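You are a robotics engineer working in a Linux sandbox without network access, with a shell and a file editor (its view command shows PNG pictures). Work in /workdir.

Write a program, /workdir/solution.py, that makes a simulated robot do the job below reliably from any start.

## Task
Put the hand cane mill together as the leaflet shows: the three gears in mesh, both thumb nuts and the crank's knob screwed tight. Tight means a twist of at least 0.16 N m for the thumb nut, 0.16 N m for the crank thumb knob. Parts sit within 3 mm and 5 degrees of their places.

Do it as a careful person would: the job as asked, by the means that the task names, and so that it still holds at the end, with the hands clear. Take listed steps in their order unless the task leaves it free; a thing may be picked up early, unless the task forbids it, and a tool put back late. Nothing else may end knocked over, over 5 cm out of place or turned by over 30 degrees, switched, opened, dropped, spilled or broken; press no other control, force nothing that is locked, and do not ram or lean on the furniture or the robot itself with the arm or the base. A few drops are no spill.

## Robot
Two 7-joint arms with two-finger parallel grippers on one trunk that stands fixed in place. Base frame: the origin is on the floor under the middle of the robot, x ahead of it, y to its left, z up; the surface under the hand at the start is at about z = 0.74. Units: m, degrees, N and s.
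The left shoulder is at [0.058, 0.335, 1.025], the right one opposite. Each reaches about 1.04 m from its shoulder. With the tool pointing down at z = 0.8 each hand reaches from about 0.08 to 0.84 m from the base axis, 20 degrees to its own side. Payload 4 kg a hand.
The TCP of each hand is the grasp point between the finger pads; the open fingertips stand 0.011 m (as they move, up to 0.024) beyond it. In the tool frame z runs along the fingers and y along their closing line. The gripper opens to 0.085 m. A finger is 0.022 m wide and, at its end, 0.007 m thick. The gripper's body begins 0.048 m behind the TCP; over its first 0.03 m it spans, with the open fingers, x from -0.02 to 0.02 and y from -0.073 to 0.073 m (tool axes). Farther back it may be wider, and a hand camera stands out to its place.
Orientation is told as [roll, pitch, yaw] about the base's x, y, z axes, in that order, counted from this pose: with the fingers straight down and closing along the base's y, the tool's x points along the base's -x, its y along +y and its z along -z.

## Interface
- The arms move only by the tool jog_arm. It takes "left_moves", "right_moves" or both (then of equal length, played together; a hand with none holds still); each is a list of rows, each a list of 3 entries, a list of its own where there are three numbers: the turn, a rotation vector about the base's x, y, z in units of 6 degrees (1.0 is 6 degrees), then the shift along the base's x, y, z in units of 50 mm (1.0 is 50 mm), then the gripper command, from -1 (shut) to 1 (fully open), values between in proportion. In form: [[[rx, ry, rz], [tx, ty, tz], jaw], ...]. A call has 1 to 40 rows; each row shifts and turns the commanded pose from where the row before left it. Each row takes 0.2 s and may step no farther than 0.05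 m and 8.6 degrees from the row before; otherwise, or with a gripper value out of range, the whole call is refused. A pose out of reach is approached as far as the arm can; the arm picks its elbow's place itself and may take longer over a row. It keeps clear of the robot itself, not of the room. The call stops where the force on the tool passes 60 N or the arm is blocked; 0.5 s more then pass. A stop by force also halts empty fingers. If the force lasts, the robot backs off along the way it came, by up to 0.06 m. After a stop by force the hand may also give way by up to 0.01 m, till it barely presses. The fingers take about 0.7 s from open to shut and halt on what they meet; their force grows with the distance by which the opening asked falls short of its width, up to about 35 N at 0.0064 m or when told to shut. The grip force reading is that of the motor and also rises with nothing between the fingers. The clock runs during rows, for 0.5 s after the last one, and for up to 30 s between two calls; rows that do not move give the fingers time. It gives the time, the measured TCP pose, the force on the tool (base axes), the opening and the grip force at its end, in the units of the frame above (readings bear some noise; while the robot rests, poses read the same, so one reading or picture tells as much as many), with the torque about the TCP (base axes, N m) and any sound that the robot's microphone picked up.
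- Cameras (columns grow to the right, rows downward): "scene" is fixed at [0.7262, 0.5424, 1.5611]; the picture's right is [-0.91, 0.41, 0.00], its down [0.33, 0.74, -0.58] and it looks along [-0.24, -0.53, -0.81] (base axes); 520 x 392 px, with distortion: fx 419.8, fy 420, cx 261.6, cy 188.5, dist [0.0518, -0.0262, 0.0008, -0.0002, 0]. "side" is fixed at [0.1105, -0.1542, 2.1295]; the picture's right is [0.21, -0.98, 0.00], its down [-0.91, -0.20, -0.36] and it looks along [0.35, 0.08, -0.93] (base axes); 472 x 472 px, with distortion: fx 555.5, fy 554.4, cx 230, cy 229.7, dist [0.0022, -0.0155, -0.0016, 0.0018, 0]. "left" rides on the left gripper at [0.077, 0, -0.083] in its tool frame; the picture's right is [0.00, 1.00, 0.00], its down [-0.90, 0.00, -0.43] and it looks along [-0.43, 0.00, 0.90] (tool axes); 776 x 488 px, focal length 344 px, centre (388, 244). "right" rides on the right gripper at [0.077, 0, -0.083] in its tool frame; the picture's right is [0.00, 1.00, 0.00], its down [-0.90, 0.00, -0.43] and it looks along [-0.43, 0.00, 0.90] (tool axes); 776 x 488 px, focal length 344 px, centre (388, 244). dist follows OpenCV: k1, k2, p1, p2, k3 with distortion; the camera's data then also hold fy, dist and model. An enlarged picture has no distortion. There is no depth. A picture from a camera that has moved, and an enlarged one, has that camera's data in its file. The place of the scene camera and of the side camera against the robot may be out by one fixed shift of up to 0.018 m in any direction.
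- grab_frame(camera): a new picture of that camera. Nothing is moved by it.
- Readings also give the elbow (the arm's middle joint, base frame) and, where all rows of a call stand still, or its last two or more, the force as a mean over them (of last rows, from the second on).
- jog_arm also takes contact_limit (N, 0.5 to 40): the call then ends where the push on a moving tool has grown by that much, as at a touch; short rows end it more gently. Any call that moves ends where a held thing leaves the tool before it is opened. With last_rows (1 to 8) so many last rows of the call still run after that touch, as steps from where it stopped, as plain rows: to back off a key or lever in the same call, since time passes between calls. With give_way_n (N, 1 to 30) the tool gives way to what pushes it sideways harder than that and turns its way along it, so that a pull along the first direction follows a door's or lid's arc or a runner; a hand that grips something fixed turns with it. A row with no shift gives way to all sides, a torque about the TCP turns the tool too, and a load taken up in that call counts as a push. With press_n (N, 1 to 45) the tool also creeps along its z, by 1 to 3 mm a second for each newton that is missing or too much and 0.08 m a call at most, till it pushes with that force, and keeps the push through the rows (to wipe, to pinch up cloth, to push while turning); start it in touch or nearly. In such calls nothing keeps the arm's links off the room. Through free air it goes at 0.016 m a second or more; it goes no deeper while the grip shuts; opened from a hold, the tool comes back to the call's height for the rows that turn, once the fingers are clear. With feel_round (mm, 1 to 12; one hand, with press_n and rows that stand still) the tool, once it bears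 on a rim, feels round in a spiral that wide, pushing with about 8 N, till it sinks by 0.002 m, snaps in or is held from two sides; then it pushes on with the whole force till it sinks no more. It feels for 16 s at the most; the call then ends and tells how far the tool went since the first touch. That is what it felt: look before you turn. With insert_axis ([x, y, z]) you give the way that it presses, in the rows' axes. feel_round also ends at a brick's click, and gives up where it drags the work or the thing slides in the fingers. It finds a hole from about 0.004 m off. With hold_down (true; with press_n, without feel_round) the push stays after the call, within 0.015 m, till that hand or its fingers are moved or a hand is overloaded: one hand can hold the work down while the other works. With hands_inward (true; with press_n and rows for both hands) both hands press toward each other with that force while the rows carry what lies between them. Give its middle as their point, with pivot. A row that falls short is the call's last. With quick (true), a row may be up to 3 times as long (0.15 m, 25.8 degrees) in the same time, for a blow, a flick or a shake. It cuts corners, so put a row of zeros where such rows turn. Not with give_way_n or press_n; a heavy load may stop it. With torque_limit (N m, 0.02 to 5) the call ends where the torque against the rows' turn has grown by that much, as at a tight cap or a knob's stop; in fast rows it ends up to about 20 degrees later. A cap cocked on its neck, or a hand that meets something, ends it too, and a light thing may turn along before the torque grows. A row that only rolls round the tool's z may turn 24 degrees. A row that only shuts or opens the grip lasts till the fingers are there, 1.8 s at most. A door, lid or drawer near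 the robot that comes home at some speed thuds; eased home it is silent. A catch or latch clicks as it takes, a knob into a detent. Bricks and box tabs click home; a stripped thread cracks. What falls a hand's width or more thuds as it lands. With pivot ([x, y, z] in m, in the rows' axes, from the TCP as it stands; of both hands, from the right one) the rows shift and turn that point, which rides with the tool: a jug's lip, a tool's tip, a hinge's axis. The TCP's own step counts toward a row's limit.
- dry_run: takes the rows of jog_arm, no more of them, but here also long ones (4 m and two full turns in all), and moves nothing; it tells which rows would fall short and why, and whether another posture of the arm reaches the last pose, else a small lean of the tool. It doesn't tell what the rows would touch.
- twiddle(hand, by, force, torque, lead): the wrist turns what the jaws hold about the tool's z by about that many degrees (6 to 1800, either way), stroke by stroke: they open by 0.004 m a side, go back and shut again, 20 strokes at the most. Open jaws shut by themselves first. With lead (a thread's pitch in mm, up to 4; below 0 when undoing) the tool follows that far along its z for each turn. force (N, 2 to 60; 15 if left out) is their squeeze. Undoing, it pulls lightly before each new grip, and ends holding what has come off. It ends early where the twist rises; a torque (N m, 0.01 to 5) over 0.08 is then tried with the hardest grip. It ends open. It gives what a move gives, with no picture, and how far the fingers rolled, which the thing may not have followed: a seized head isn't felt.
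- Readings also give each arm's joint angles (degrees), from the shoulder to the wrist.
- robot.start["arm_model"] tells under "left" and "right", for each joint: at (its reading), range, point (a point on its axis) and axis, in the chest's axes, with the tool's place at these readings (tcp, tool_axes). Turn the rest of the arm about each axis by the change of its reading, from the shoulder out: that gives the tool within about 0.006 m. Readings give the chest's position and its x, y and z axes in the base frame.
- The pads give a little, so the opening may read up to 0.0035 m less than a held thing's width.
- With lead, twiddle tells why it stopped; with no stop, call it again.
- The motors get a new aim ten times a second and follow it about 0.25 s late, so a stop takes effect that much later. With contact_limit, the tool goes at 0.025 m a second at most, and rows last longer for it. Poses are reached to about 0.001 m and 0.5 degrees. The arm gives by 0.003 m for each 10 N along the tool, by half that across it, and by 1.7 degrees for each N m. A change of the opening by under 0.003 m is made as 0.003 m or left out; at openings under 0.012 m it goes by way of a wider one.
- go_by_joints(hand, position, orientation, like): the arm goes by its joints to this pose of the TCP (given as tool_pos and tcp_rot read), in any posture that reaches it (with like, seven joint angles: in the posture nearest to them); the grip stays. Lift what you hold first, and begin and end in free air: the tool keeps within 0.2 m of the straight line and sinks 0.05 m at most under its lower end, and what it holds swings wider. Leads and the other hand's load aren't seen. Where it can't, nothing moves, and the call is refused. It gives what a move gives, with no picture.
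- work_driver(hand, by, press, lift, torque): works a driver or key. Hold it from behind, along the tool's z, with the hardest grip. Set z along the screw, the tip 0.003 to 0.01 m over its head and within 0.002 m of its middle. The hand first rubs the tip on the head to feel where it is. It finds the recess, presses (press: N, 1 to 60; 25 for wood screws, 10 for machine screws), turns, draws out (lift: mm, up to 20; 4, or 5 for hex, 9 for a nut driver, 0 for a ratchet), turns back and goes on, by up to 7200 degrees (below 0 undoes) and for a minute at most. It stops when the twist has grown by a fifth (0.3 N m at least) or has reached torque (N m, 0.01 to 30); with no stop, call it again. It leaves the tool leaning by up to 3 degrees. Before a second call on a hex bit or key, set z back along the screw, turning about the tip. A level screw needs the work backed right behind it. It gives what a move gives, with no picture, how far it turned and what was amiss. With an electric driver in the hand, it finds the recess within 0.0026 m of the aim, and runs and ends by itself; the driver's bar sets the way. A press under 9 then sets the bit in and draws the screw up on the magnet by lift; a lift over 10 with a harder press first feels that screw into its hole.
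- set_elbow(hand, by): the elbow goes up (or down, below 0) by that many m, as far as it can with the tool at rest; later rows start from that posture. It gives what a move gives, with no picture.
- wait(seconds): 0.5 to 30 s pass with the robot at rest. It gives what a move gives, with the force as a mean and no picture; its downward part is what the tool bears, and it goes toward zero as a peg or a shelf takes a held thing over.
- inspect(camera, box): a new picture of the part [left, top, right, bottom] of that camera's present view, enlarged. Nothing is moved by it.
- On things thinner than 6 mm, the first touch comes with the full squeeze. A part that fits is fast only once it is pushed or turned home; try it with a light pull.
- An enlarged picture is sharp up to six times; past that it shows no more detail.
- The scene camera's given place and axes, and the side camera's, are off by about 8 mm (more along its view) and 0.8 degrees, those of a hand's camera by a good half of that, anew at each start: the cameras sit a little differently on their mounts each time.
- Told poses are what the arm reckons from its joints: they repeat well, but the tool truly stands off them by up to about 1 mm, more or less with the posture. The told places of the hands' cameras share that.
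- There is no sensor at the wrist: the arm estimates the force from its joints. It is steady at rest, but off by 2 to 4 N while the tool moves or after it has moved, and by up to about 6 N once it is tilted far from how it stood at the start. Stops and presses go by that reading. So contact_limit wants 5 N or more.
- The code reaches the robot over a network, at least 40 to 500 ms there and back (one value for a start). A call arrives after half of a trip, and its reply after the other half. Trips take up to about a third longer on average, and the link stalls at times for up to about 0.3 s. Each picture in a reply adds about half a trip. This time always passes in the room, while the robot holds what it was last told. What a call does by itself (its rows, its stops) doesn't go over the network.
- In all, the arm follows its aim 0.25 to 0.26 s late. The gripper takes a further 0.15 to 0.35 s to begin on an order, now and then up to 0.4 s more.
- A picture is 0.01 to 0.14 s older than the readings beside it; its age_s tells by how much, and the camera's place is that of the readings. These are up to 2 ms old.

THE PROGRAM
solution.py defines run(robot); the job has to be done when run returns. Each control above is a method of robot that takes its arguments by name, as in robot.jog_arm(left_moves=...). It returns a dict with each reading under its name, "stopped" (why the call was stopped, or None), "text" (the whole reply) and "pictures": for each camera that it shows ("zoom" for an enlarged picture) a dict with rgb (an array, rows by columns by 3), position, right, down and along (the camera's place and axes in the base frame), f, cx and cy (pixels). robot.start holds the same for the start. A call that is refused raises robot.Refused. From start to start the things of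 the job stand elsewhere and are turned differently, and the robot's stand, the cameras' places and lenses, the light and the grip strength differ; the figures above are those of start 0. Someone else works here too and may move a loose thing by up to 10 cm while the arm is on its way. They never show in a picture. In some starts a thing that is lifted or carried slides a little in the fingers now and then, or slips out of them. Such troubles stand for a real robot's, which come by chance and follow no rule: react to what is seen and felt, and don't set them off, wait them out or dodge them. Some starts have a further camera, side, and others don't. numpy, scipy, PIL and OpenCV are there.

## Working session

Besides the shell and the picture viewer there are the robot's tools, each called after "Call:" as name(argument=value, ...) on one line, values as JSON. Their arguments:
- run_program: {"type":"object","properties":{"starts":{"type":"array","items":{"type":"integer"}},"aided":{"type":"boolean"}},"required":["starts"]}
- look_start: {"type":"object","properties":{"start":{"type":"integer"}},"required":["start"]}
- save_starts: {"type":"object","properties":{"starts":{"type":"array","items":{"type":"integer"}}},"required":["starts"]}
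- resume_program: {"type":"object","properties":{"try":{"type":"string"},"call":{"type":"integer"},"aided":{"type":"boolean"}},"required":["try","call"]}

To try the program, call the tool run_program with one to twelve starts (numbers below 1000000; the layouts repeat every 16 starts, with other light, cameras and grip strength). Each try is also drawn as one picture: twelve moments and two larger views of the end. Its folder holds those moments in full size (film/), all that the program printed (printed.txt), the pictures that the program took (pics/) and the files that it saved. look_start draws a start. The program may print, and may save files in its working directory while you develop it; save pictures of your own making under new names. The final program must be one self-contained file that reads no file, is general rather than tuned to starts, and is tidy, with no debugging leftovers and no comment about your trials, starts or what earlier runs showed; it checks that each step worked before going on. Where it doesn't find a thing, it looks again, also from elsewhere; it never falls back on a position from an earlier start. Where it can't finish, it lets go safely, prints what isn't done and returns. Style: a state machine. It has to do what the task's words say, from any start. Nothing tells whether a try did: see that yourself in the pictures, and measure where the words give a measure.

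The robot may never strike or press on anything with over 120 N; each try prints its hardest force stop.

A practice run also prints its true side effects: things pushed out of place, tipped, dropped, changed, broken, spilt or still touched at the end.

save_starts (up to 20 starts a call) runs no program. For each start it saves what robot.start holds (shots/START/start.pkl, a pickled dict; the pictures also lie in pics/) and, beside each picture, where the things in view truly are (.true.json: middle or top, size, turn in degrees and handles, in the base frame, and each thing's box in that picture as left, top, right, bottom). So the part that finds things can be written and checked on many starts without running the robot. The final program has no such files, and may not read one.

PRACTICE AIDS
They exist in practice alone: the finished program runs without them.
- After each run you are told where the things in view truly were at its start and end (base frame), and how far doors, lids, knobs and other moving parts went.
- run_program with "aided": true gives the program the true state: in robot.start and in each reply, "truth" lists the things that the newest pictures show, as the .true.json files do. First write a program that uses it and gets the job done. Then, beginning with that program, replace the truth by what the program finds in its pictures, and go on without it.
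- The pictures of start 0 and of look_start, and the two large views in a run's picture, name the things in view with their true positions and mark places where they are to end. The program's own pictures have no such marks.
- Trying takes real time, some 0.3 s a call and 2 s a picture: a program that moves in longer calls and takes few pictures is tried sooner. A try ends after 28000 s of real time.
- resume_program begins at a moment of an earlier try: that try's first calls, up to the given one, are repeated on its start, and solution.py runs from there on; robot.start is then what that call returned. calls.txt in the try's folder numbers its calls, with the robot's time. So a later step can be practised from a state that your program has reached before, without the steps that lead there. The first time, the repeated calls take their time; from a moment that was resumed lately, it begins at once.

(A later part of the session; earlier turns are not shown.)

```bash
cd /workdir; cat src/00_header.py src/10_geometry.py src/20_shapes.py
```

```text
"""Assembles the hand cane mill in the order of its leaflet."""

import collections
import contextlib
import copy
import enum
import functools
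import itertools

import cv2
import numpy as np
from scipy.optimize import least_squares
from scipy.spatial.transform import Rotation


# ---------------------------------------------------------------- geometry

MM = 0.001
UP = np.array([0.0, 0.0, 1.0])


def unit(v):
    v = np.asarray(v, float)
    return v / np.maximum(np.linalg.norm(v, axis=-1, keepdims=True), 1e-12)


def turn(axis, degrees):
    return Rotation.from_rotvec(unit(axis) * np.radians(degrees)).as_matrix()


def turn_z(degrees):
    return turn(UP, degrees)


def rotvec(R):
    """A rotation as a vector whose length is its angle in degrees."""
    return Rotation.from_matrix(R).as_rotvec(degrees=True)


def dot(a, b):
    return (a * b).sum(-1)


def angle_between(a, b):
    return np.degrees(np.arccos(np.clip(dot(unit(a), unit(b)), -1, 1)))


def shortest_turn(a, b):
    """The smallest rotation that takes direction a to direction b."""
    axis = np.cross(a, b)
    if np.linalg.norm(axis) < 1e-9:
        axis = np.cross(a, [1, 0.3, 0.1])
    return turn(axis, angle_between(a, b))


def wrap(angle, period=360.0):
    return (angle + period / 2) % period - period / 2


class Pose:
    """A rigid transform, or a stack of them: axes as the columns of R, origin at p."""

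    def __init__(self, p=(0, 0, 0), R=None):
        self.p = np.array(p, float)
        self.R = np.eye(3) if R is None else np.array(R, float)

    @staticmethod
    def stack(poses):
        return Pose([pose.p for pose in poses], [pose.R for pose in poses])

    def __getitem__(self, index):
        return Pose(self.p[index], self.R[index])

    def __matmul__(self, other):
        return Pose((self.R @ other.p[..., None])[..., 0] + self.p, self.R @ other.R)

    def __call__(self, points):
        return np.asarray(points) @ self.R.T + self.p

    def local(self, points):
        return (np.asarray(points) - self.p) @ self.R

    def inverse(self):
        R = np.swapaxes(self.R, -1, -2)
        return Pose(-(R @ self.p[..., None])[..., 0], R)

    def shifted(self, by):
        return Pose(self.p + by, self.R)

    def raised(self, by):
        return self.shifted(UP * by)

    def backed(self, by):
        """Drawn back along its own z."""
        return self.shifted(-self.axis * by)

    def turned(self, R, about):
        return Pose(R @ (self.p - about) + about, R @ self.R)

    def spun(self, degrees):
        """Turned about its own z."""
        return Pose(self.p, self.R @ turn_z(degrees))

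    def gap(self, other):
        """Distance in m and angle in degrees to another pose."""
        return np.array([np.linalg.norm(other.p - self.p), np.linalg.norm(rotvec(other.R @ self.R.T))])

    @property
    def axis(self):
        return self.R[..., 2]

    @property
    def yaw(self):
        return np.degrees(np.arctan2(self.R[1, 0], self.R[0, 0]))

    @property
    def tilt(self):
        return angle_between(self.axis, UP)


def at_mm(x=0.0, y=0.0, z=0.0, yaw=0.0):
    return Pose(np.array([x, y, z]) * MM, turn_z(yaw))


def slab_span(origin, ray, low, high):
    ray = np.where(np.abs(ray) < 1e-9, 1e-9, ray)
    a, b = (low - origin) / ray, (high - origin) / ray
    return np.minimum(a, b), np.maximum(a, b)


class Rod:
    """A cylinder along z (sizes in mm)."""

    def __init__(self, radius, z0, z1, at=(0, 0)):
        self.r, self.z0, self.z1, self.at = radius * MM, z0 * MM, z1 * MM, np.array(at) * MM

    def distance(self, P):
        radial = np.hypot(P[..., 0] - self.at[0], P[..., 1] - self.at[1]) - self.r
        axial = np.maximum(self.z0 - P[..., 2], P[..., 2] - self.z1)
        outside = np.hypot(np.maximum(radial, 0), np.maximum(axial, 0))
        return outside + np.minimum(np.maximum(radial, axial), 0)

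    def span(self, P, rays):
        """Where rays from P enter and leave."""
        o, d = P[:, :2] - self.at, rays[:, :2]
        a, b = np.maximum((d * d).sum(1), 1e-12), (o * d).sum(1)
        root = np.sqrt(np.maximum(b * b - a * ((o * o).sum(1) - self.r ** 2), 0))
        t0, t1 = slab_span(P[:, 2], rays[:, 2], self.z0, self.z1)
        return np.maximum(t0, (-b - root) / a), np.minimum(t1, (-b + root) / a)

    def skin(self, step):
        a = np.linspace(0, 2 * np.pi, max(8, int(2 * np.pi * self.r / step)), endpoint=False)
        rim = self.at + self.r * np.column_stack([np.cos(a), np.sin(a)])
        heights = np.linspace(self.z0, self.z1, 2 + int((self.z1 - self.z0) / step))
        return np.vstack([np.column_stack([rim, np.full(len(rim), z)]) for z in heights])


class Block:
    """A box given by its ranges in a frame of its own (sizes in mm)."""

    def __init__(self, x, y, z, frame=None):
        self.low, self.high = np.sort(np.array([x, y, z]) * MM).T
        self.frame = frame or Pose()

    def distance(self, P):
        Q = self.frame.local(P)
        q = np.maximum(self.low - Q, Q - self.high)
        return np.linalg.norm(np.maximum(q, 0), axis=-1) + np.minimum(q.max(-1), 0)

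    def span(self, P, rays):
        t0, t1 = slab_span(self.frame.local(P), rays @ self.frame.R, self.low, self.high)
        return t0.max(1), t1.min(1)

    def skin(self, step):
        ticks = [np.linspace(a, b, 2 + int((b - a) / step)) for a, b in zip(self.low, self.high)]
        grid = np.stack(np.meshgrid(*ticks), -1).reshape(-1, 3)
        return self.frame(grid[((grid == self.low) | (grid == self.high)).any(1)])


class Shape:
    """A rigid thing: solids that hide and collide, and the edges that a camera sees of it."""

    def __init__(self, spacing=1.5):
        self.spacing = spacing
        self.solids, self.voids, self.walls = [], [], []
        self.points, self.tangents = np.zeros((0, 3)), np.zeros((0, 3))

    def count(self, length):
        return max(2, int(round(length / self.spacing)))

    def add_edge(self, points, tangents):
        self.points = np.vstack([self.points, points * MM])
        self.tangents = np.vstack([self.tangents, np.broadcast_to(tangents, points.shape)])

    def line(self, a, b):
        a, b = np.array(a, float), np.array(b, float)
        n = self.count(np.linalg.norm(b - a))
        self.add_edge(a + np.outer((np.arange(n) + 0.5) / n, b - a), unit(b - a))

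    def loop(self, corners):
        for a, b in zip(corners, np.roll(corners, -1, axis=0)):
            self.line(a, b)

    def ring(self, radius, z, at=(0, 0), sparse=1):
        n = max(12, self.count(2 * np.pi * radius / sparse))
        a = np.linspace(0, 2 * np.pi, n, endpoint=False)
        c, s = np.cos(a), np.sin(a)
        self.add_edge(np.column_stack([at[0] + radius * c, at[1] + radius * s, np.full(n, z)]),
                      np.column_stack([-s, c, np.zeros(n)]))

    def wall(self, radius, z0, z1, at=(0, 0)):
        """A round wall, which shows as two lines that depend on the viewpoint."""
        n = self.count(z1 - z0)
        heights = z0 + (z1 - z0) * (np.arange(n) + 0.5) / n
        self.walls.append((np.array(at) * MM, radius * MM, heights * MM))

    def rod(self, radius, z0, z1, at=(0, 0), rings=(0, 1)):
        self.solids.append(Rod(radius, z0, z1, at))
        self.wall(radius, z0, z1, at)
        for end in rings:
            self.ring(radius, (z0, z1)[end], at)

    def bore(self, radius, z0, z1, at=(0, 0), rings=(0, 1)):
        self.voids.append(Rod(radius, z0 - 0.05, z1 + 0.05, at))
        for end in rings:
            self.ring(radius, (z0, z1)[end], at)

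    def rectangle(self, x, y, z, frame=None):
        corners = np.array([[x[0], y[0], z], [x[1], y[0], z], [x[1], y[1], z], [x[0], y[1], z]])
        corners = (frame or Pose())(corners * MM) / MM
        self.loop(corners)
        return corners

    def block(self, x, y, z, frame=None):
        self.solids.append(Block(x, y, z, frame))
        for a, b in zip(self.rectangle(x, y, z[0], frame), self.rectangle(x, y, z[1], frame)):
            self.line(a, b)

    def edges(self, eye):
        """Edge points and their directions as seen from eye, hidden ones included."""
        points, tangents = [self.points], [self.tangents]
        for at, radius, heights in self.walls:
            d = eye[:2] - at
            if np.hypot(*d) < 1.2 * radius:
                continue
            for side in (-1, 1):
                a = np.arctan2(d[1], d[0]) + side * np.arccos(radius / np.hypot(*d))
                xy = at + radius * np.array([np.cos(a), np.sin(a)])
                points.append(np.column_stack([np.tile(xy, (len(heights), 1)), heights]))
                tangents.append(np.tile(UP, (len(heights), 1)))
        return np.vstack(points), np.vstack(tangents)

    def hides(self, P, eye, graze=0.5 * MM):
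        """Which of the points P this shape hides from eye."""
        rays, reach = unit(eye - P), np.linalg.norm(eye - P, axis=1)
        gaps = [void.span(P, rays) for void in self.voids]
        hidden = np.zeros(len(P), bool)
        for solid in self.solids:
            t0, t1 = solid.span(P, rays)
            t0, t1 = np.maximum(t0, 0), np.minimum(t1, reach)
            if not (t1 - t0 > graze).any():
                continue
            for a, b in gaps:
                t0 = np.where((a <= t0 + 0.1 * MM) & (b > a), np.maximum(t0, b), t0)
                t1 = np.where((b >= t1 - 0.1 * MM) & (b > a), np.minimum(t1, a), t1)
            hidden |= t1 - t0 > graze
        return hidden

    def distance(self, P):
        return np.min([solid.distance(P) for solid in self.solids], axis=0)

    def skin(self):
        return np.vstack([solid.skin(5 * MM) for solid in self.solids])

    def hull(self):
        return np.vstack([solid.skin(60 * MM) for solid in self.solids])

    def middle(self):
        return (self.hull.min(0) + self.hull.max(0)) / 2

    def flesh(self):
        """Some points a little inside, where its colour shows."""
        return self.middle + 0.8 * (self.skin[::1 + len(self.skin) // 60] - self.middle)

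    def radius(self):
        return np.linalg.norm(self.hull - self.middle, axis=1).max()


class Assembly(Shape):
    """Shapes that stand fixed to one another, seen as one."""

    def __init__(self, members):
        super().__init__()
        self.members = members

    def edges(self, eye):
        found = [(pose, *shape.edges(pose.local(eye))) for shape, pose in self.members]
        return (np.vstack([pose(points) for pose, points, _ in found]),
                np.vstack([tangents @ pose.R.T for pose, _, tangents in found]))

    def hides(self, P, eye):
        return np.any([shape.hides(pose.local(P), pose.local(eye)) for shape, pose in self.members], 0)

    def hull(self):
        return np.vstack([pose(shape.hull) for shape, pose in self.members])


# ---------------------------------------------------------------- the mill's parts (sizes in mm)

HOLES = ((-18, -31), (-18, 31), (18, 0))
STUDS = ((0, -82), (0, 82))
SLOT = at_mm(31, 50, 0, -40.9)
HANDLE, COUNTERWEIGHT = (0, -72.3), (0, 57.4)
THREAD_PITCH = 1.25
BUSH_HEIGHT = 19.5


def base_shape():
    s = Shape(1.5)
    s.solids += [Block((-68, 68), (-104, 104), (-22, 0)), Block((-90, -68), (-12, 12), (-22, 0)),
                 Block((-19.6, 19.6), (-6.45, 6.45), (0, 10), SLOT)]
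    s.spacing = 3
    s.rectangle((-68.2, 68.2), (-104.1, 104.1), 0.4)
    s.spacing = 1.2
    for at in HOLES:
        s.ring(10.3, 0, at)
    for at in STUDS:
        s.rod(4, 0, 97, at, rings=())
        s.ring(3, 98, at)
    s.rectangle((-19.6, 19.6), (-6.45, 6.45), 10, SLOT)
    s.rectangle((-16.35, 16.35), (-3.28, 3.28), 10, SLOT)
    return s


def guide_shape():
    s = Shape(1.0)
    s.block((-16, 16), (-3, 3), (0, 62))
    s.spacing = 0.2
    for x, z in itertools.product((-16, 16), (0, 62)):
        s.line((x, -2.5, z), (x, 2.5, z))
    s.spacing = 1.0
    s.voids.append(Block((-10.5, 10.5), (-3.1, 3.1), (21.3, 46.3)))
    for y in (-3, 3):
        for x in (-10.5, 10.5):
            s.line((x, y, 25), (x, y, 42.5))
        for z in (21.3, 46.3):
            s.line((-6.5, y, z), (6.5, y, z))
    return s


def bush_shape():
    s = Shape(1.0)
    s.rod(14, 11.5, BUSH_HEIGHT)
    s.rod(10, 1, 11.5, rings=(0,))
    s.solids.append(Rod(9, 0, 1))
    s.bore(7.37, 0, 18.5)
    s.bore(8.36, 18.5, BUSH_HEIGHT, rings=(1,))
    return s


def roller_shape(square_top, tip_top=None):
    s = Shape(1.2)
    s.rod(7, 2, 16, rings=(0,))
    s.ring(5.6, 0)
    s.solids += [Rod(5.6, 0, 2), Rod(20.8, 16, 76), Rod(22, 18.9, 19.1), Rod(22, 72.9, 73.1)]
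    for z in (16, 76):
        s.ring(21, z)
    s.spacing = 3
    for z in range(19, 76, 6):
        s.ring(22, z, sparse=1.5)
    s.wall(21.5, 16, 76)
    s.spacing = 1.2
    s.rod(7, 76, 90)
    s.block((-4.9, 4.9), (-4.9, 4.9), (90, square_top - 2))
    s.solids.append(Block((-3.4, 3.4), (-3.4, 3.4), (square_top - 2, square_top)))
    s.rectangle((-3.4, 3.4), (-3.4, 3.4), square_top)
    if tip_top:
        s.rod(2.9, square_top, tip_top, rings=())
    return s


def square_shape(top, tip_top=None):
    """The square end of a roller's shaft."""
    s = Shape(0.6)
    s.block((-4.9, 4.9), (-4.9, 4.9), (90, top - 2))
    s.rectangle((-3.4, 3.4), (-3.4, 3.4), top)
    if tip_top:
        s.rod(2.9, top, tip_top, rings=())
    return s


def sleeve_shape():
    s = Shape(1.0)
    s.rod(9, 0, 70)
    s.bore(4.55, 0, 70)
    return s


def bridge_shape():
    s = Shape(2.0)
    s.block((-29, 29), (-98, 98), (0, 10))
    s.spacing = 1.2
    for at in HOLES:
        s.bore(7.7, 0, 10, at)
    for at in STUDS:
        s.bore(4.7, 0, 10, at)
    return s


def thumb_shape(radius, collar_radius, collar_top, top, bore):
    s = Shape(1.0)
    s.rod(radius, collar_top, top)
    s.rod(collar_radius, 0, collar_top, rings=(0,))
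    s.bore(bore, 0, top)
    return s


def gear_shape():
    s = Shape(1.0)
    s.rod(11, 10, 22)
    s.solids.append(Rod(19, 0, 10))
    s.voids.append(Block((-5.3, 5.3), (-5.3, 5.3), (-0.05, 22.05)))
    profile = np.array([(18.8, -2.7), (23.7, -2.27), (27, -0.93), (27, 0.93), (23.7, 2.27), (18.8, 2.7)])
    for yaw in range(0, 180, 30):
        s.solids.append(Block((-26.5, 26.5), (-1.6, 1.6), (0, 10), at_mm(yaw=yaw)))
    for z in (0, 10):
        tooth = np.column_stack([profile, np.full(len(profile), z)])
        s.loop(np.vstack([tooth @ turn_z(yaw).T for yaw in range(0, 360, 30)]))
    for z in (0, 22):
        s.rectangle((-5.3, 5.3), (-5.3, 5.3), z)
    return s


def gear_bore_shape():
    s = Shape(0.6)
    s.solids.append(Rod(11, 0, 22))
    for z in (0, 22):
        s.rectangle((-5.3, 5.3), (-5.3, 5.3), z)
    return s


def crank_shape():
    s = Shape(1.2)
    s.rod(12, 0, 12)
    s.rectangle((-5.27, 5.27), (-5.27, 5.27), 12)
    s.voids.append(Block((-5.27, 5.27), (-5.27, 5.27), (-0.05, 12.05)))
    s.solids.append(Block((-8, 8), (-81, 57), (4, 10.7)))
    for x, z in itertools.product((-8, 8), (4, 10.7)):
        s.line((x, -81, z), (x, -10, z))
        s.line((x, 10, z), (x, 43, z))
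    s.rod(9, 14, 53, HANDLE, rings=())
    s.solids.append(Rod(7, 10, 56, HANDLE))
    s.ring(7, 56, HANDLE)
    s.rod(15.5, 6, 21.3, COUNTERWEIGHT)
    s.solids.append(Rod(11, 21.3, 26.4, COUNTERWEIGHT))
    s.ring(11, 26.4, COUNTERWEIGHT)
    return s


def board_shape():
    s = Shape(5.0)
    s.block((-170.3, 149.2), (-399.5, 399.5), (-30, -22))
    return s


def fixtures_shape():
    """What the work board carries beside the base: stands, pegs, a holder and rails."""
    s = Shape(1.5)
    for y in (180, 265, 350):
        s.rod(16, -22, -5.5, (90, y))
        s.bore(7.6, -22, -5.5, (90, y), rings=(1,))
    for y in (290, 350):
        s.rod(4, -22, -8, (-10, y))
    s.block((-18, -2), (180, 220), (-22, -8))
    for y in (-205, -325):
        s.block((55, 125), (y - 4, y + 4), (-22, -14))
    return s


def box_shape(x, y, z):
    s = Shape()
    s.solids.append(Block(x, y, z))
    return s


def leaflet_shape(*sides):
    """The leaflet on its stand, with the edges of its lower corners on the given sides."""
    s = Shape(3.0)
    lean = Pose((0, 0, 4 * MM), turn((0, 1, 0), -60))
    for side in sides:
        corner, *ends = lean(np.array([(0, 210, 0), (0, 90, 0), (130, 210, 0)]) * [1, side, 1] * MM) / MM
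        for end in ends:
            s.line(corner, end)
    s.solids += [Block((0, 297), (-210, 210), (-4, 0), lean), Block((60, 200), (-209, 209), (0, 100))]
    return s


BASE = base_shape()
BOARD = board_shape()
FIXTURES = fixtures_shape()
TABLE = box_shape((-500, 600), (-1000, 1000), (-80, -30))
LEAFLET, LEAFLET_CORNERS = leaflet_shape(-1, 1), (leaflet_shape(-1), leaflet_shape(1))
BACKGROUND = Shape()
BACKGROUND.solids.append(Block((0, 330), (-240, 240), (-200, 0), at_mm(162, 0, -26) @ Pose(R=turn((0, 1, 0), -60))))
```

```bash
cd /workdir; cat src/22_gripper.py src/30_vision.py src/32_search.py src/34_calibration.py
```

```text
# ---------------------------------------------------------------- the gripper (sizes in mm)

DOWN = np.diag([-1.0, 1.0, -1.0])
FULL_OPENING = 85


def tip_reach(width):
    """How far the fingertips stand beyond the TCP at this opening."""
    return np.sqrt(57.15 ** 2 - (width / 2 - 5.5) ** 2) - 32.6


@functools.lru_cache(maxsize=None)
def fingers_shape(width):
    s, tip, half = Shape(), tip_reach(width), width / 2
    for side in (-1, 1):
        def across(inner, outer):
            return side * inner, side * outer
        s.solids += [Block((-11, 11), across(half, half + 7.5), (tip - 37.5, tip)),
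                     Block((-9, 9), across(half + 7.5, half + 13.5), (tip - 37.5, tip - 6)),
                     Block((-18, 18), across(half + 4, half + 32), (tip - 52, tip - 34)),
                     Block((-20, 20), across(half, half / 2 + 51), (tip - 70, tip - 52))]
    return s


@functools.lru_cache(maxsize=None)
def gripper_shape(width):
    s = Shape()
    body = [Block((-22, 22), (-73, 73), (-112, -50)), Rod(47, -355, -72),
            Block((30, 97), (-24, 24), (-140, -76)), Block((-57, -28), (-19, 19), (-120, -78)),
            Block((35, 82), (-47, 47), (-162, -136))]
    fingers = fingers_shape(width).solids
    s.solids = fingers + body
    s.skin = np.vstack([solid.skin((4 if k % 4 < 2 else 7) * MM) for k, solid in enumerate(fingers)]
                       + [solid.skin(14 * MM) for solid in body])
    return s


def turning_hand_shape():
    """The room that a hand sweeps while it turns the knob, from the knob's seat."""
    s = Shape()
    s.solids = [Rod(37, 6, 45), Rod(57, 40, 65), Rod(76, 58, 200), Rod(100, 104, 200)]
    return s


TURNING_HAND = turning_hand_shape()


def pad_faces_shape(width):
    """The light sides of the two pads, which the hand's own camera sees."""
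    s, tip = Shape(1.0), tip_reach(width)
    for side in (-1, 1):
        inner, outer = side * (width / 2 + 1.2), side * (width / 2 + 6.6)
        s.spacing = 1.0
        for y in (inner, outer):
            s.line((11, y, tip - 36.5), (11, y, tip - 8))
        s.spacing = 0.2
        s.line((11, inner + side * 0.7, tip - 37.5), (11, outer - side * 0.7, tip - 37.5))
        s.solids.append(Block((-11, 10), (inner, outer), (tip - 37, tip - 1)))
    return s


# ---------------------------------------------------------------- fitting shapes to pictures

GRAIN = 64
HSV_STEPS = np.float32([360, 1, 1]) / 255


def nearest_rotation(M):
    u, _, vt = np.linalg.svd(M)
    return u @ vt


def sample(image, uv, interpolation=cv2.INTER_LINEAR):
    """The image's values at points given as an array of shape (rows, columns, 2)."""
    return cv2.remap(image, np.ascontiguousarray(uv, np.float32), None, interpolation)


class Tint:
    """A range of colours: a hue with its spread (degrees), and ranges of saturation and brightness."""

    def __init__(self, hue=0, spread=360, saturation=(0, 1), value=(0, 1)):
        self.hue, self.spread, self.saturation, self.value = hue, spread, saturation, value

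    def match(self, hsv):
        hue, *levels = np.moveaxis(hsv * HSV_STEPS, -1, 0)
        match = np.clip(3 - 2 * np.abs(wrap(hue - self.hue)) / self.spread, 0, 1)
        for level, (low, high) in zip(levels, (self.saturation, self.value)):
            match = match * np.clip(1 + np.minimum(level - low, high - level) / 0.1, 0, 1)
        return match.astype(np.float32)


class Mount:
    """How a hand's camera truly sits, as against its told place, and the gains that undo its colour cast."""

    gains = np.ones(3, np.float32)

    def __init__(self):
        self.error = Pose()


class View:
    """One picture of a hand's camera, with whatever stood in the way when it was taken."""

    def __init__(self, picture, mount, blockers=()):
        self.rgb, self.mount, self.blockers = picture["rgb"], mount, list(blockers)
        axes = np.column_stack([picture["right"], picture["down"], picture["along"]])
        self.told = Pose(picture["position"], nearest_rotation(axes))
        self.f, self.centre = picture["f"], np.array([picture["cx"], picture["cy"]]) - 0.5
        self.size, self.mask = np.array(self.rgb.shape[1::-1]), None

    @property
    def camera(self):
        return self.told @ self.mount.error

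    def slopes(self):
        """Colour gradients along the picture's columns and rows, in GRAIN units to its grain."""
        tones = cv2.GaussianBlur(np.sqrt(self.rgb.astype(np.float32) + 12), (0, 0), 0.9)
        gx, gy = cv2.Sobel(tones, -1, 1, 0), cv2.Sobel(tones, -1, 0, 1)
        grain = max(float(np.median(np.linalg.norm(gx[::4, ::4], axis=2))), 0.2)
        return [np.round(slope * (GRAIN / grain)).astype(np.int16) for slope in (gx, gy)]

    def hsv(self):
        smooth = cv2.GaussianBlur(self.rgb * self.mount.gains + 3, (0, 0), 0.8)
        return np.round(cv2.cvtColor(np.minimum(smooth / 258, 1), cv2.COLOR_RGB2HSV) / HSV_STEPS).astype(np.uint8)

    def shifted(self, by):
        view = copy.copy(self)
        view.told, view.blockers = self.told.shifted(by), [(shape, pose.shifted(by)) for shape, pose in self.blockers]
        return view

    def tinted(self, tint):
        """This view with only those edges left that border on the given colours."""
        if tint is None:
            return self
        mask = cv2.dilate(tint.match(self.hsv), np.ones((7, 7)))
        slopes = [(slope * mask[..., None]).astype(np.int16) for slope in self.slopes]
        view = copy.copy(self)
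        view.mask, view.slopes = mask, slopes
        return view

    def project(self, P):
        C = self.camera.local(P)
        return self.centre + self.f * C[..., :2] / np.maximum(C[..., 2:], 1e-4)

    def inside(self, uv, margin=3):
        return ((uv > margin) & (uv < self.size - 1 - margin)).all(-1)

    def on_level(self, uv, z):
        """The points at height z that show at these pixels."""
        camera = self.camera
        xy = (np.asarray(uv, float) - self.centre) / self.f
        rays = np.concatenate([xy, np.ones_like(xy[..., :1])], -1) @ camera.R.T
        return camera.p + rays * ((z - camera.p[2]) / np.minimum(rays[..., 2:], -1e-6))

    def shows(self, P, others=()):
        """Which of the points are in the picture and not behind something."""
        seen, eye = self.inside(self.project(P)), self.camera.p
        for shape, pose in self.blockers + list(others):
            if not seen.any():
                break
            rays, to_middle = unit(P[seen] - eye), pose(shape.middle) - eye
            if np.linalg.norm(np.cross(rays, to_middle), axis=1).min() < shape.radius:
                seen[seen] = ~shape.hides(pose.local(P[seen]), pose.local(eye))
        return seen

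    def visible_edges(self, shape, pose, others=()):
        points, tangents = shape.edges(pose.local(self.camera.p))
        seen = self.shows(pose(points), [(shape, pose), *others])
        return points[seen], tangents[seen]


class Matches:
    """The steps in brightness that lie across a shape's edges in one view."""

    CHOICES = 4

    def __init__(self, view, shape, pose, reach, others=()):
        self.view = view
        points, tangents = view.visible_edges(shape, pose, others)
        uv = view.project(pose(points))
        along = view.project(pose(points + tangents * 0.2 * MM)) - uv
        depth = view.camera.local(pose(points))[:, 2]
        keep = np.linalg.norm(along, axis=1) > 0.25 * 0.2 * MM * view.f / depth
        self.points, self.uv, along = points[keep], uv[keep], unit(along[keep])
        self.normal = along[:, ::-1] * [1, -1]
        self.count = len(self.points)
        if self.count:
            self.pixel = float(np.median(depth)) / view.f
            self.find_steps(along, int(np.clip(reach / self.pixel, 4, 60)))

    def find_steps(self, along, reach):
        offsets = np.arange(-reach, reach + 1)
        line = self.uv[:, None] + offsets[:, None] * self.normal[:, None]
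        gx, gy = (sum(sample(g, line + s * along[:, None]) / np.float32(3 * GRAIN) for s in (-1.3, 0, 1.3))
                  for g in self.view.slopes)
        nx, ny = self.normal[:, 0, None, None], self.normal[:, 1, None, None]
        across = np.linalg.norm(gx * nx + gy * ny, axis=2)
        askew = np.linalg.norm(gy * nx - gx * ny, axis=2)
        before, here, after = across[:, :-2], across[:, 1:-1], across[:, 2:]
        clean = np.maximum(here - 1.6 * askew[:, 1:-1] - 1.5, 0)
        strength = np.where((here > before) & (here >= after), clean / (clean + 2.5), 0)
        place = offsets[1:-1] + 0.5 * (after - before) / np.maximum(2 * here - before - after, 1e-6)
        order = np.argsort(-strength * (1 - 0.4 * np.abs(offsets[1:-1]) / reach), 1)[:, :self.CHOICES]
        self.offsets = np.take_along_axis(place, order, 1)
        self.strength = np.take_along_axis(strength, order, 1)

    def residuals(self, pose, tolerance):
        """Per edge point: the way to its likeliest step in m, and the weight of that match."""
        moved = ((self.view.project(pose(self.points)) - self.uv) * self.normal).sum(1)
        misses = (self.offsets - moved[:, None]) * self.pixel
        weights = self.strength * np.exp(-0.5 * (misses / max(tolerance, 0.8 * self.pixel)) ** 2)
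        best = np.arange(self.count), weights.argmax(1)
        return misses[best], weights[best]

    def jacobian(self, pose):
        """How shifts and turns of the shape show across its edges."""
        camera, P = self.view.camera, pose(self.points)
        C = camera.local(P)
        slope = np.column_stack([self.normal, -(self.normal * C[:, :2]).sum(1) / C[:, 2]])
        slope = slope * (self.pixel * self.view.f / C[:, 2:]) @ camera.R.T
        return np.hstack([slope, np.cross(P - pose.p, slope)])

    def noise(self, tolerance):
        return np.sqrt(max(self.count / 60, 1)) * max(tolerance / 2, 0.4 * self.pixel)


def nudged(pose, step):
    return Pose(pose.p + step[:3], Rotation.from_rotvec(step[3:]).as_matrix() @ pose.R)


def difference(pose, origin):
    return np.concatenate([pose.p - origin.p, np.radians(rotvec(pose.R @ origin.R.T))])


def stiffness(shift_mm, turn_degrees, axes=np.eye(3)):
    """The inverse covariance of a pose that is known to these deviations along these axes."""
    K = np.zeros((6, 6))
    K[:3, :3] = axes @ np.diag((np.ones(3) * shift_mm * MM) ** -2) @ axes.T
    K[3:, 3:] = axes @ np.diag(np.radians(np.ones(3) * turn_degrees) ** -2) @ axes.T
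    return K


def stages(start_mm, end_mm=0.15):
    n = max(2, int(np.ceil(np.log(start_mm / end_mm) / np.log(2.2))) + 1)
    return np.geomspace(start_mm, end_mm, n) * MM


Fit = collections.namedtuple("Fit", "pose support weakest count")
HEADINGS = np.array([turn_z(degrees)[:2, 0] for degrees in range(0, 180, 20)])


def rated(matches, pose, tolerance):
    """How far the pictures bear out the edge points in view: all of them, and those of the weakest direction."""
    borne, weakest, count = 0.0, 0.0, sum(m.count for m in matches)
    for m in matches:
        weights, facing = m.residuals(pose, tolerance)[1], (m.normal @ HEADINGS.T) ** 4
        borne += weights.sum() / count
        weakest += (weights @ facing / (facing.sum(0) + 1e-6)).min() * m.count / count
    return Fit(pose, borne, weakest, count)


def fit_pose(shape, pose, views, known, start_mm=2.0, others=(), end_mm=0.15):
    """Move a shape until its edges lie on those in the views; known holds it near where it starts."""
    prior, matches = pose, []
    for tolerance in stages(start_mm, end_mm):
        matches = [m for m in (Matches(v, shape, pose, 2.5 * tolerance, others) for v in views)
                   if m.count]
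        for _ in range(4):
            H, g = known.copy(), -known @ difference(pose, prior)
            for m in matches:
                misses, weights = m.residuals(pose, tolerance)
                J = m.jacobian(pose)
                weighted = J.T * (weights / m.noise(tolerance) ** 2)
                H += weighted @ J
                g += weighted @ misses
            pose = nudged(pose, np.linalg.solve(H, g))
    return rated(matches, pose, max(2 * end_mm, 0.3) * MM)


# ---------------------------------------------------------------- searching for shapes

BINS = 8
OUTLINE_POINTS = 64


def percent(shares):
    return np.round(100 * shares).astype(np.int8)


class EdgeMap:
    """A view at a coarse scale: how much (in percent) each pixel looks like an edge of each direction."""

    def __init__(self, view, depth, pixel=0.8 * MM):
        self.view = view
        scale = min(1.0, depth / view.f / pixel)
        size = np.round(view.size * scale).astype(int)
        small = cv2.resize(view.rgb, tuple(size), interpolation=cv2.INTER_AREA)
        self.f, self.centre = view.f * scale, (view.centre + 0.5) * scale - 0.5
        self.width, self.height = size
        tones = cv2.GaussianBlur(np.sqrt(small.astype(np.float32) + 12), (0, 0), 0.7)
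        gx, gy = cv2.Sobel(tones, -1, 1, 0), cv2.Sobel(tones, -1, 0, 1)
        a, b = (gx * gx - gy * gy).sum(2), 2 * (gx * gy).sum(2)
        power, heading = (a * a + b * b) ** 0.25, 0.5 * np.arctan2(b, a)
        grid = np.stack(np.meshgrid(np.arange(size[0]), np.arange(size[1])), -1)
        step = np.stack([np.cos(heading), np.sin(heading)], -1)
        ridge = (power >= sample(power, grid + step)) & (power >= sample(power, grid - step))
        clean = np.maximum(power - 2 * max(np.median(power), 0.3), 0)
        strength = (ridge * clean / (clean + 1.5)).astype(np.float32)
        if view.mask is not None:
            strength *= cv2.resize(view.mask, tuple(size), interpolation=cv2.INTER_AREA)
        self.free = self.free_of_blockers(scale, depth)
        self.maps = np.stack([percent(self.spread(strength, heading, k) * self.free) for k in range(BINS)])
        self.busy, self.coloured = percent(cv2.dilate(strength * self.free, np.ones((21, 21))) * self.free), {}

    @staticmethod
    def spread(strength, heading, k):
        off = np.abs(wrap(heading - k * np.pi / BINS, np.pi)) / (np.pi / BINS)
        near = strength * np.clip(1.7 - off, 0, 1).astype(np.float32)
        wide = np.maximum(0.85 * cv2.dilate(near, np.ones((3, 3))), 0.5 * cv2.dilate(near, np.ones((5, 5))))
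        wide = np.maximum(near, wide)
        return wide - 0.6 * cv2.GaussianBlur(wide, (0, 0), 7)

    def free_of_blockers(self, scale, depth):
        free = np.ones((self.height, self.width), np.uint8)
        for shape, pose in self.view.blockers:
            for solid in shape.solids:
                P = pose(solid.skin(10 * MM))
                ahead = self.view.camera.local(P)[:, 2]
                P = P[(ahead > 0.02) & (ahead < depth)]
                if len(P) > 3:
                    hull = cv2.convexHull(np.round(self.view.project(P) * scale).astype(np.int32))
                    cv2.fillConvexPoly(free, hull, 0)
        return cv2.erode(free, np.ones((5, 5)), borderValue=0)

    def blobs(self, tint):
        """Where something of this colour may be: near its pixels and near edges."""
        if tint not in self.coloured:
            colour = cv2.resize(tint.match(self.view.hsv), (self.width, self.height), interpolation=cv2.INTER_AREA)
            self.coloured[tint] = (cv2.dilate(colour, np.ones((9, 9))) * self.busy).astype(np.int8)
        return self.coloured[tint]

    def pixels(self, C):
        """Flat pixel indices for points in the camera's frame, clipped to the blank border."""
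        zoom = np.float32(self.f) / np.maximum(C[2], np.float32(0.01))
        u = np.clip(C[0] * zoom + np.float32(self.centre[0] + 0.5), 0, self.width - 1)
        v = np.clip(C[1] * zoom + np.float32(self.centre[1] + 0.5), 0, self.height - 1)
        return v.astype(np.int32) * self.width + u.astype(np.int32)

    def lookup(self, image, P):
        return image.ravel()[self.pixels(self.view.camera.local(P).T.astype(np.float32))]

    def score(self, shape, poses, shifts):
        """Mean edge response, and the share in view, for each pose moved by each shift."""
        camera = self.view.camera
        outlines = [outline(shape, pose.local(camera.p)) for pose in poses]
        P = camera.local(np.array([pose(points) for pose, (points, _) in zip(poses, outlines)]))
        T = np.array([tangents @ pose.R.T for pose, (_, tangents) in zip(poses, outlines)]) @ camera.R
        along = T[..., :2] - P[..., :2] / P[..., 2:] * T[..., 2:]
        bins = np.round(np.arctan2(along[..., 0], -along[..., 1]) * BINS / np.pi).astype(np.int32) % BINS
        P, shifts = P.astype(np.float32), (shifts @ camera.R).astype(np.float32)
        index = self.pixels([P[..., k, None] + shifts[:, k] for k in range(3)])
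        share = self.free.ravel()[index].sum(1, np.int16) / OUTLINE_POINTS
        index += bins[..., None] * (self.width * self.height)
        total = self.maps.ravel()[index].sum(1, np.int16) / (100 * OUTLINE_POINTS)
        return total / np.maximum(share, 0.6), share


def outline(shape, eye):
    """A fixed number of the edge points that show from about this viewpoint."""
    offset = eye - shape.middle
    key = tuple(np.round(unit(offset) * 7).astype(int)), int(round(2 * np.log2(np.linalg.norm(offset))))
    return outline_from(shape, *key)


@functools.lru_cache(maxsize=None)
def outline_from(shape, direction, octave):
    eye = shape.middle + unit(direction) * 2 ** (octave / 2)
    points, tangents = shape.edges(eye)
    seen = ~shape.hides(points, eye) & (np.abs((tangents * unit(eye - points)).sum(1)) < 0.96)
    seen = np.flatnonzero(seen) if seen.any() else np.arange(len(points))
    chosen = seen[np.linspace(0, len(seen) - 1, OUTLINE_POINTS).astype(int)]
    return points[chosen], tangents[chosen]


def grid_shifts(half_width, step):
    ticks = np.arange(-round(half_width / step), round(half_width / step) + 1) * step
    x, y = np.meshgrid(ticks, ticks)
    return np.column_stack([x.ravel(), y.ravel(), np.zeros(x.size)])


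def joint_score(maps, shape, poses, shifts):
    """The score over several views, those that fit best counting most; zero where none sees."""
    total = np.zeros((len(poses), len(shifts)))
    weight, best = total.copy(), total.copy()
    for edge_map in maps:
        score, share = edge_map.score(shape, poses, shifts)
        counts = np.clip(2.5 * share - 1, 0, 1)
        total += counts * score
        weight += counts
        best = np.maximum(best, counts * score)
    doubt = 0.3 if len(maps) > 1 else 1e-3
    return 0.75 * total / (weight + doubt) + 0.25 * best


def best_placings(maps, shape, poses, shifts, count=1, apart=6 * MM):
    """The best few of the shifted poses, no two of them alike, with their scores."""
    chunk = max(1, 6000 // len(shifts))
    score = np.vstack([joint_score(maps, shape, poses[k:k + chunk], shifts)
                       for k in range(0, len(poses), chunk)])
    probes = shape.skin[::max(1, len(shape.skin) // 12)]
    found = []
    for flat in np.argsort(-score, axis=None)[:60 * count]:
        i, j = np.unravel_index(flat, score.shape)
        pose = poses[i].shifted(shifts[j])
        if all(np.abs(pose(probes) - other(probes)).max() > apart for _, other in found):
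            found.append((float(score[i, j]), pose))
        if len(found) == count:
            break
    return found


def align(shape, poses, views, half_width, known, count=1, others=(), across=UP):
    """Search about the given poses, in the plane across a direction, and fit the best placings closely."""
    middle = poses[0](shape.middle)
    step = max(1.0 * MM, half_width / 14)
    maps = [EdgeMap(v, np.linalg.norm(middle - v.camera.p), 0.55 * step) for v in views]
    shifts = grid_shifts(half_width, step) @ shortest_turn(UP, across).T
    fits = [fit_pose(shape, pose, views, known, max(1.2, step / MM), others)
            for _, pose in best_placings(maps, shape, poses, shifts, count, 2.5 * step)]
    return max(fits, key=lambda fit: fit.support)


# ---------------------------------------------------------------- calibrating a hand's camera

CLOSE_SIGHT = np.repeat([0.5 * MM, np.radians(0.12)], 3)
WIDE_SIGHT = np.concatenate([np.array([0.6, 0.6, 3]) * MM, np.radians([2, 2, 0.2])])
MOUNT_SPREAD = np.repeat([5 * MM, np.radians(0.6)], 3)
BOARD_COLOUR = np.array([1.03, 1, 0.94])


def sight_base(view, guess, half_width=12 * MM):
    """The base as this one view has it, whatever the camera's error."""
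    heights = [guess.raised(z * MM) for z in (0, -3, 3, -6, 6, -9, 9, -12, 12)]
    return align(BASE, heights, [view], half_width, stiffness(8, 1.5), count=4)


class Calibration:
    """What a camera has seen of the base and of its own pads, which tells how it truly sits."""

    def __init__(self, mount, base):
        self.mount, self.base, self.sightings, self.anchors = mount, base, [], []
        mount.error = Pose()

    def note_base(self, view, fit, noise):
        if fit.support > 0.45:
            self.sightings.append((view.told, view.camera.inverse() @ fit.pose, noise))

    def note_pads(self, view, tool, width):
        """Find the pads near where the sightings of the base put them."""
        pads, view.blockers = pad_faces_shape(width), []
        shifts = np.array(list(itertools.product(range(-4, 5), repeat=3))) * MM
        placings = best_placings([EdgeMap(view, 0.1, 0.4 * MM)], pads, [tool], shifts, 6, 0.9 * MM)
        fits = [fit_pose(pads, pose, [view], stiffness(5, 0.02), 0.8, end_mm=0.12) for _, pose in placings]
        fit = max(fits, key=lambda fit: fit.support - 30 * tool.gap(fit.pose)[0])
        DEV.log('pads', fit.support, tool.local(fit.pose.p) * 1000)  #DEV
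        if fit.support > 0.5 and tool.gap(fit.pose)[0] < 4.5 * MM:
            self.anchors.append((view.told, view.camera.local(fit.pose.p), tool.p))

    def refine(self, views):
        """Take in whole pictures: the base, seen far from their middles, shows how the camera is rolled."""
        level = stiffness((4, 4, 0.05), (0.01, 0.01, 1))
        for view in views:
            if view.shows(self.base(BASE.flesh)).mean() > 0.4:
                self.note_base(view, fit_pose(BASE, self.base, [view], level, 3.0, end_mm=0.3), WIDE_SIGHT)
        self.solve()

    def balance(self, views):
        """Learn the camera's colour cast from the work board."""
        P = self.base((grid_shifts(0.14, 0.007) * [1, 2.7, 0]) - 22 * MM * UP)
        colours = [view.rgb[tuple(view.project(P[view.shows(P)]).round().astype(int).T[::-1])] for view in views]
        colour = np.median(np.vstack(colours), 0)
        self.mount.gains = np.float32(BOARD_COLOUR * colour[1] / colour)

    def solve(self):
        """Set the camera's error and the base so that all agrees; return the discord, about 1 when all is well."""
        def unpack(x):
            return nudged(Pose(), x[:6]), Pose(x[6:9], turn_z(x[9]))

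        def misses(x):
            error, base = unpack(x)
            gaps = [difference(told @ error @ seen, base) / noise for told, seen, noise in self.sightings]
            gaps += [((told @ error)(seen) - true) / (0.1 * MM) for told, seen, true in self.anchors]
            return np.concatenate(gaps + [x[:6] / MOUNT_SPREAD])

        start = np.concatenate([np.zeros(6), self.base.p, [self.base.yaw]])
        best = least_squares(misses, start, loss="soft_l1", x_scale="jac")
        self.mount.error, self.base = unpack(best.x)
        DEV.log('calib', len(self.sightings), len(self.anchors), 'mount', self.mount.error.p * 1000, rotvec(self.mount.error.R), 'base', self.base.p * 1000, self.base.yaw, 'discord', np.sqrt(np.mean(best.fun[:-6] ** 2)))  #DEV
        return np.sqrt(np.mean(best.fun[:-6] ** 2))
```

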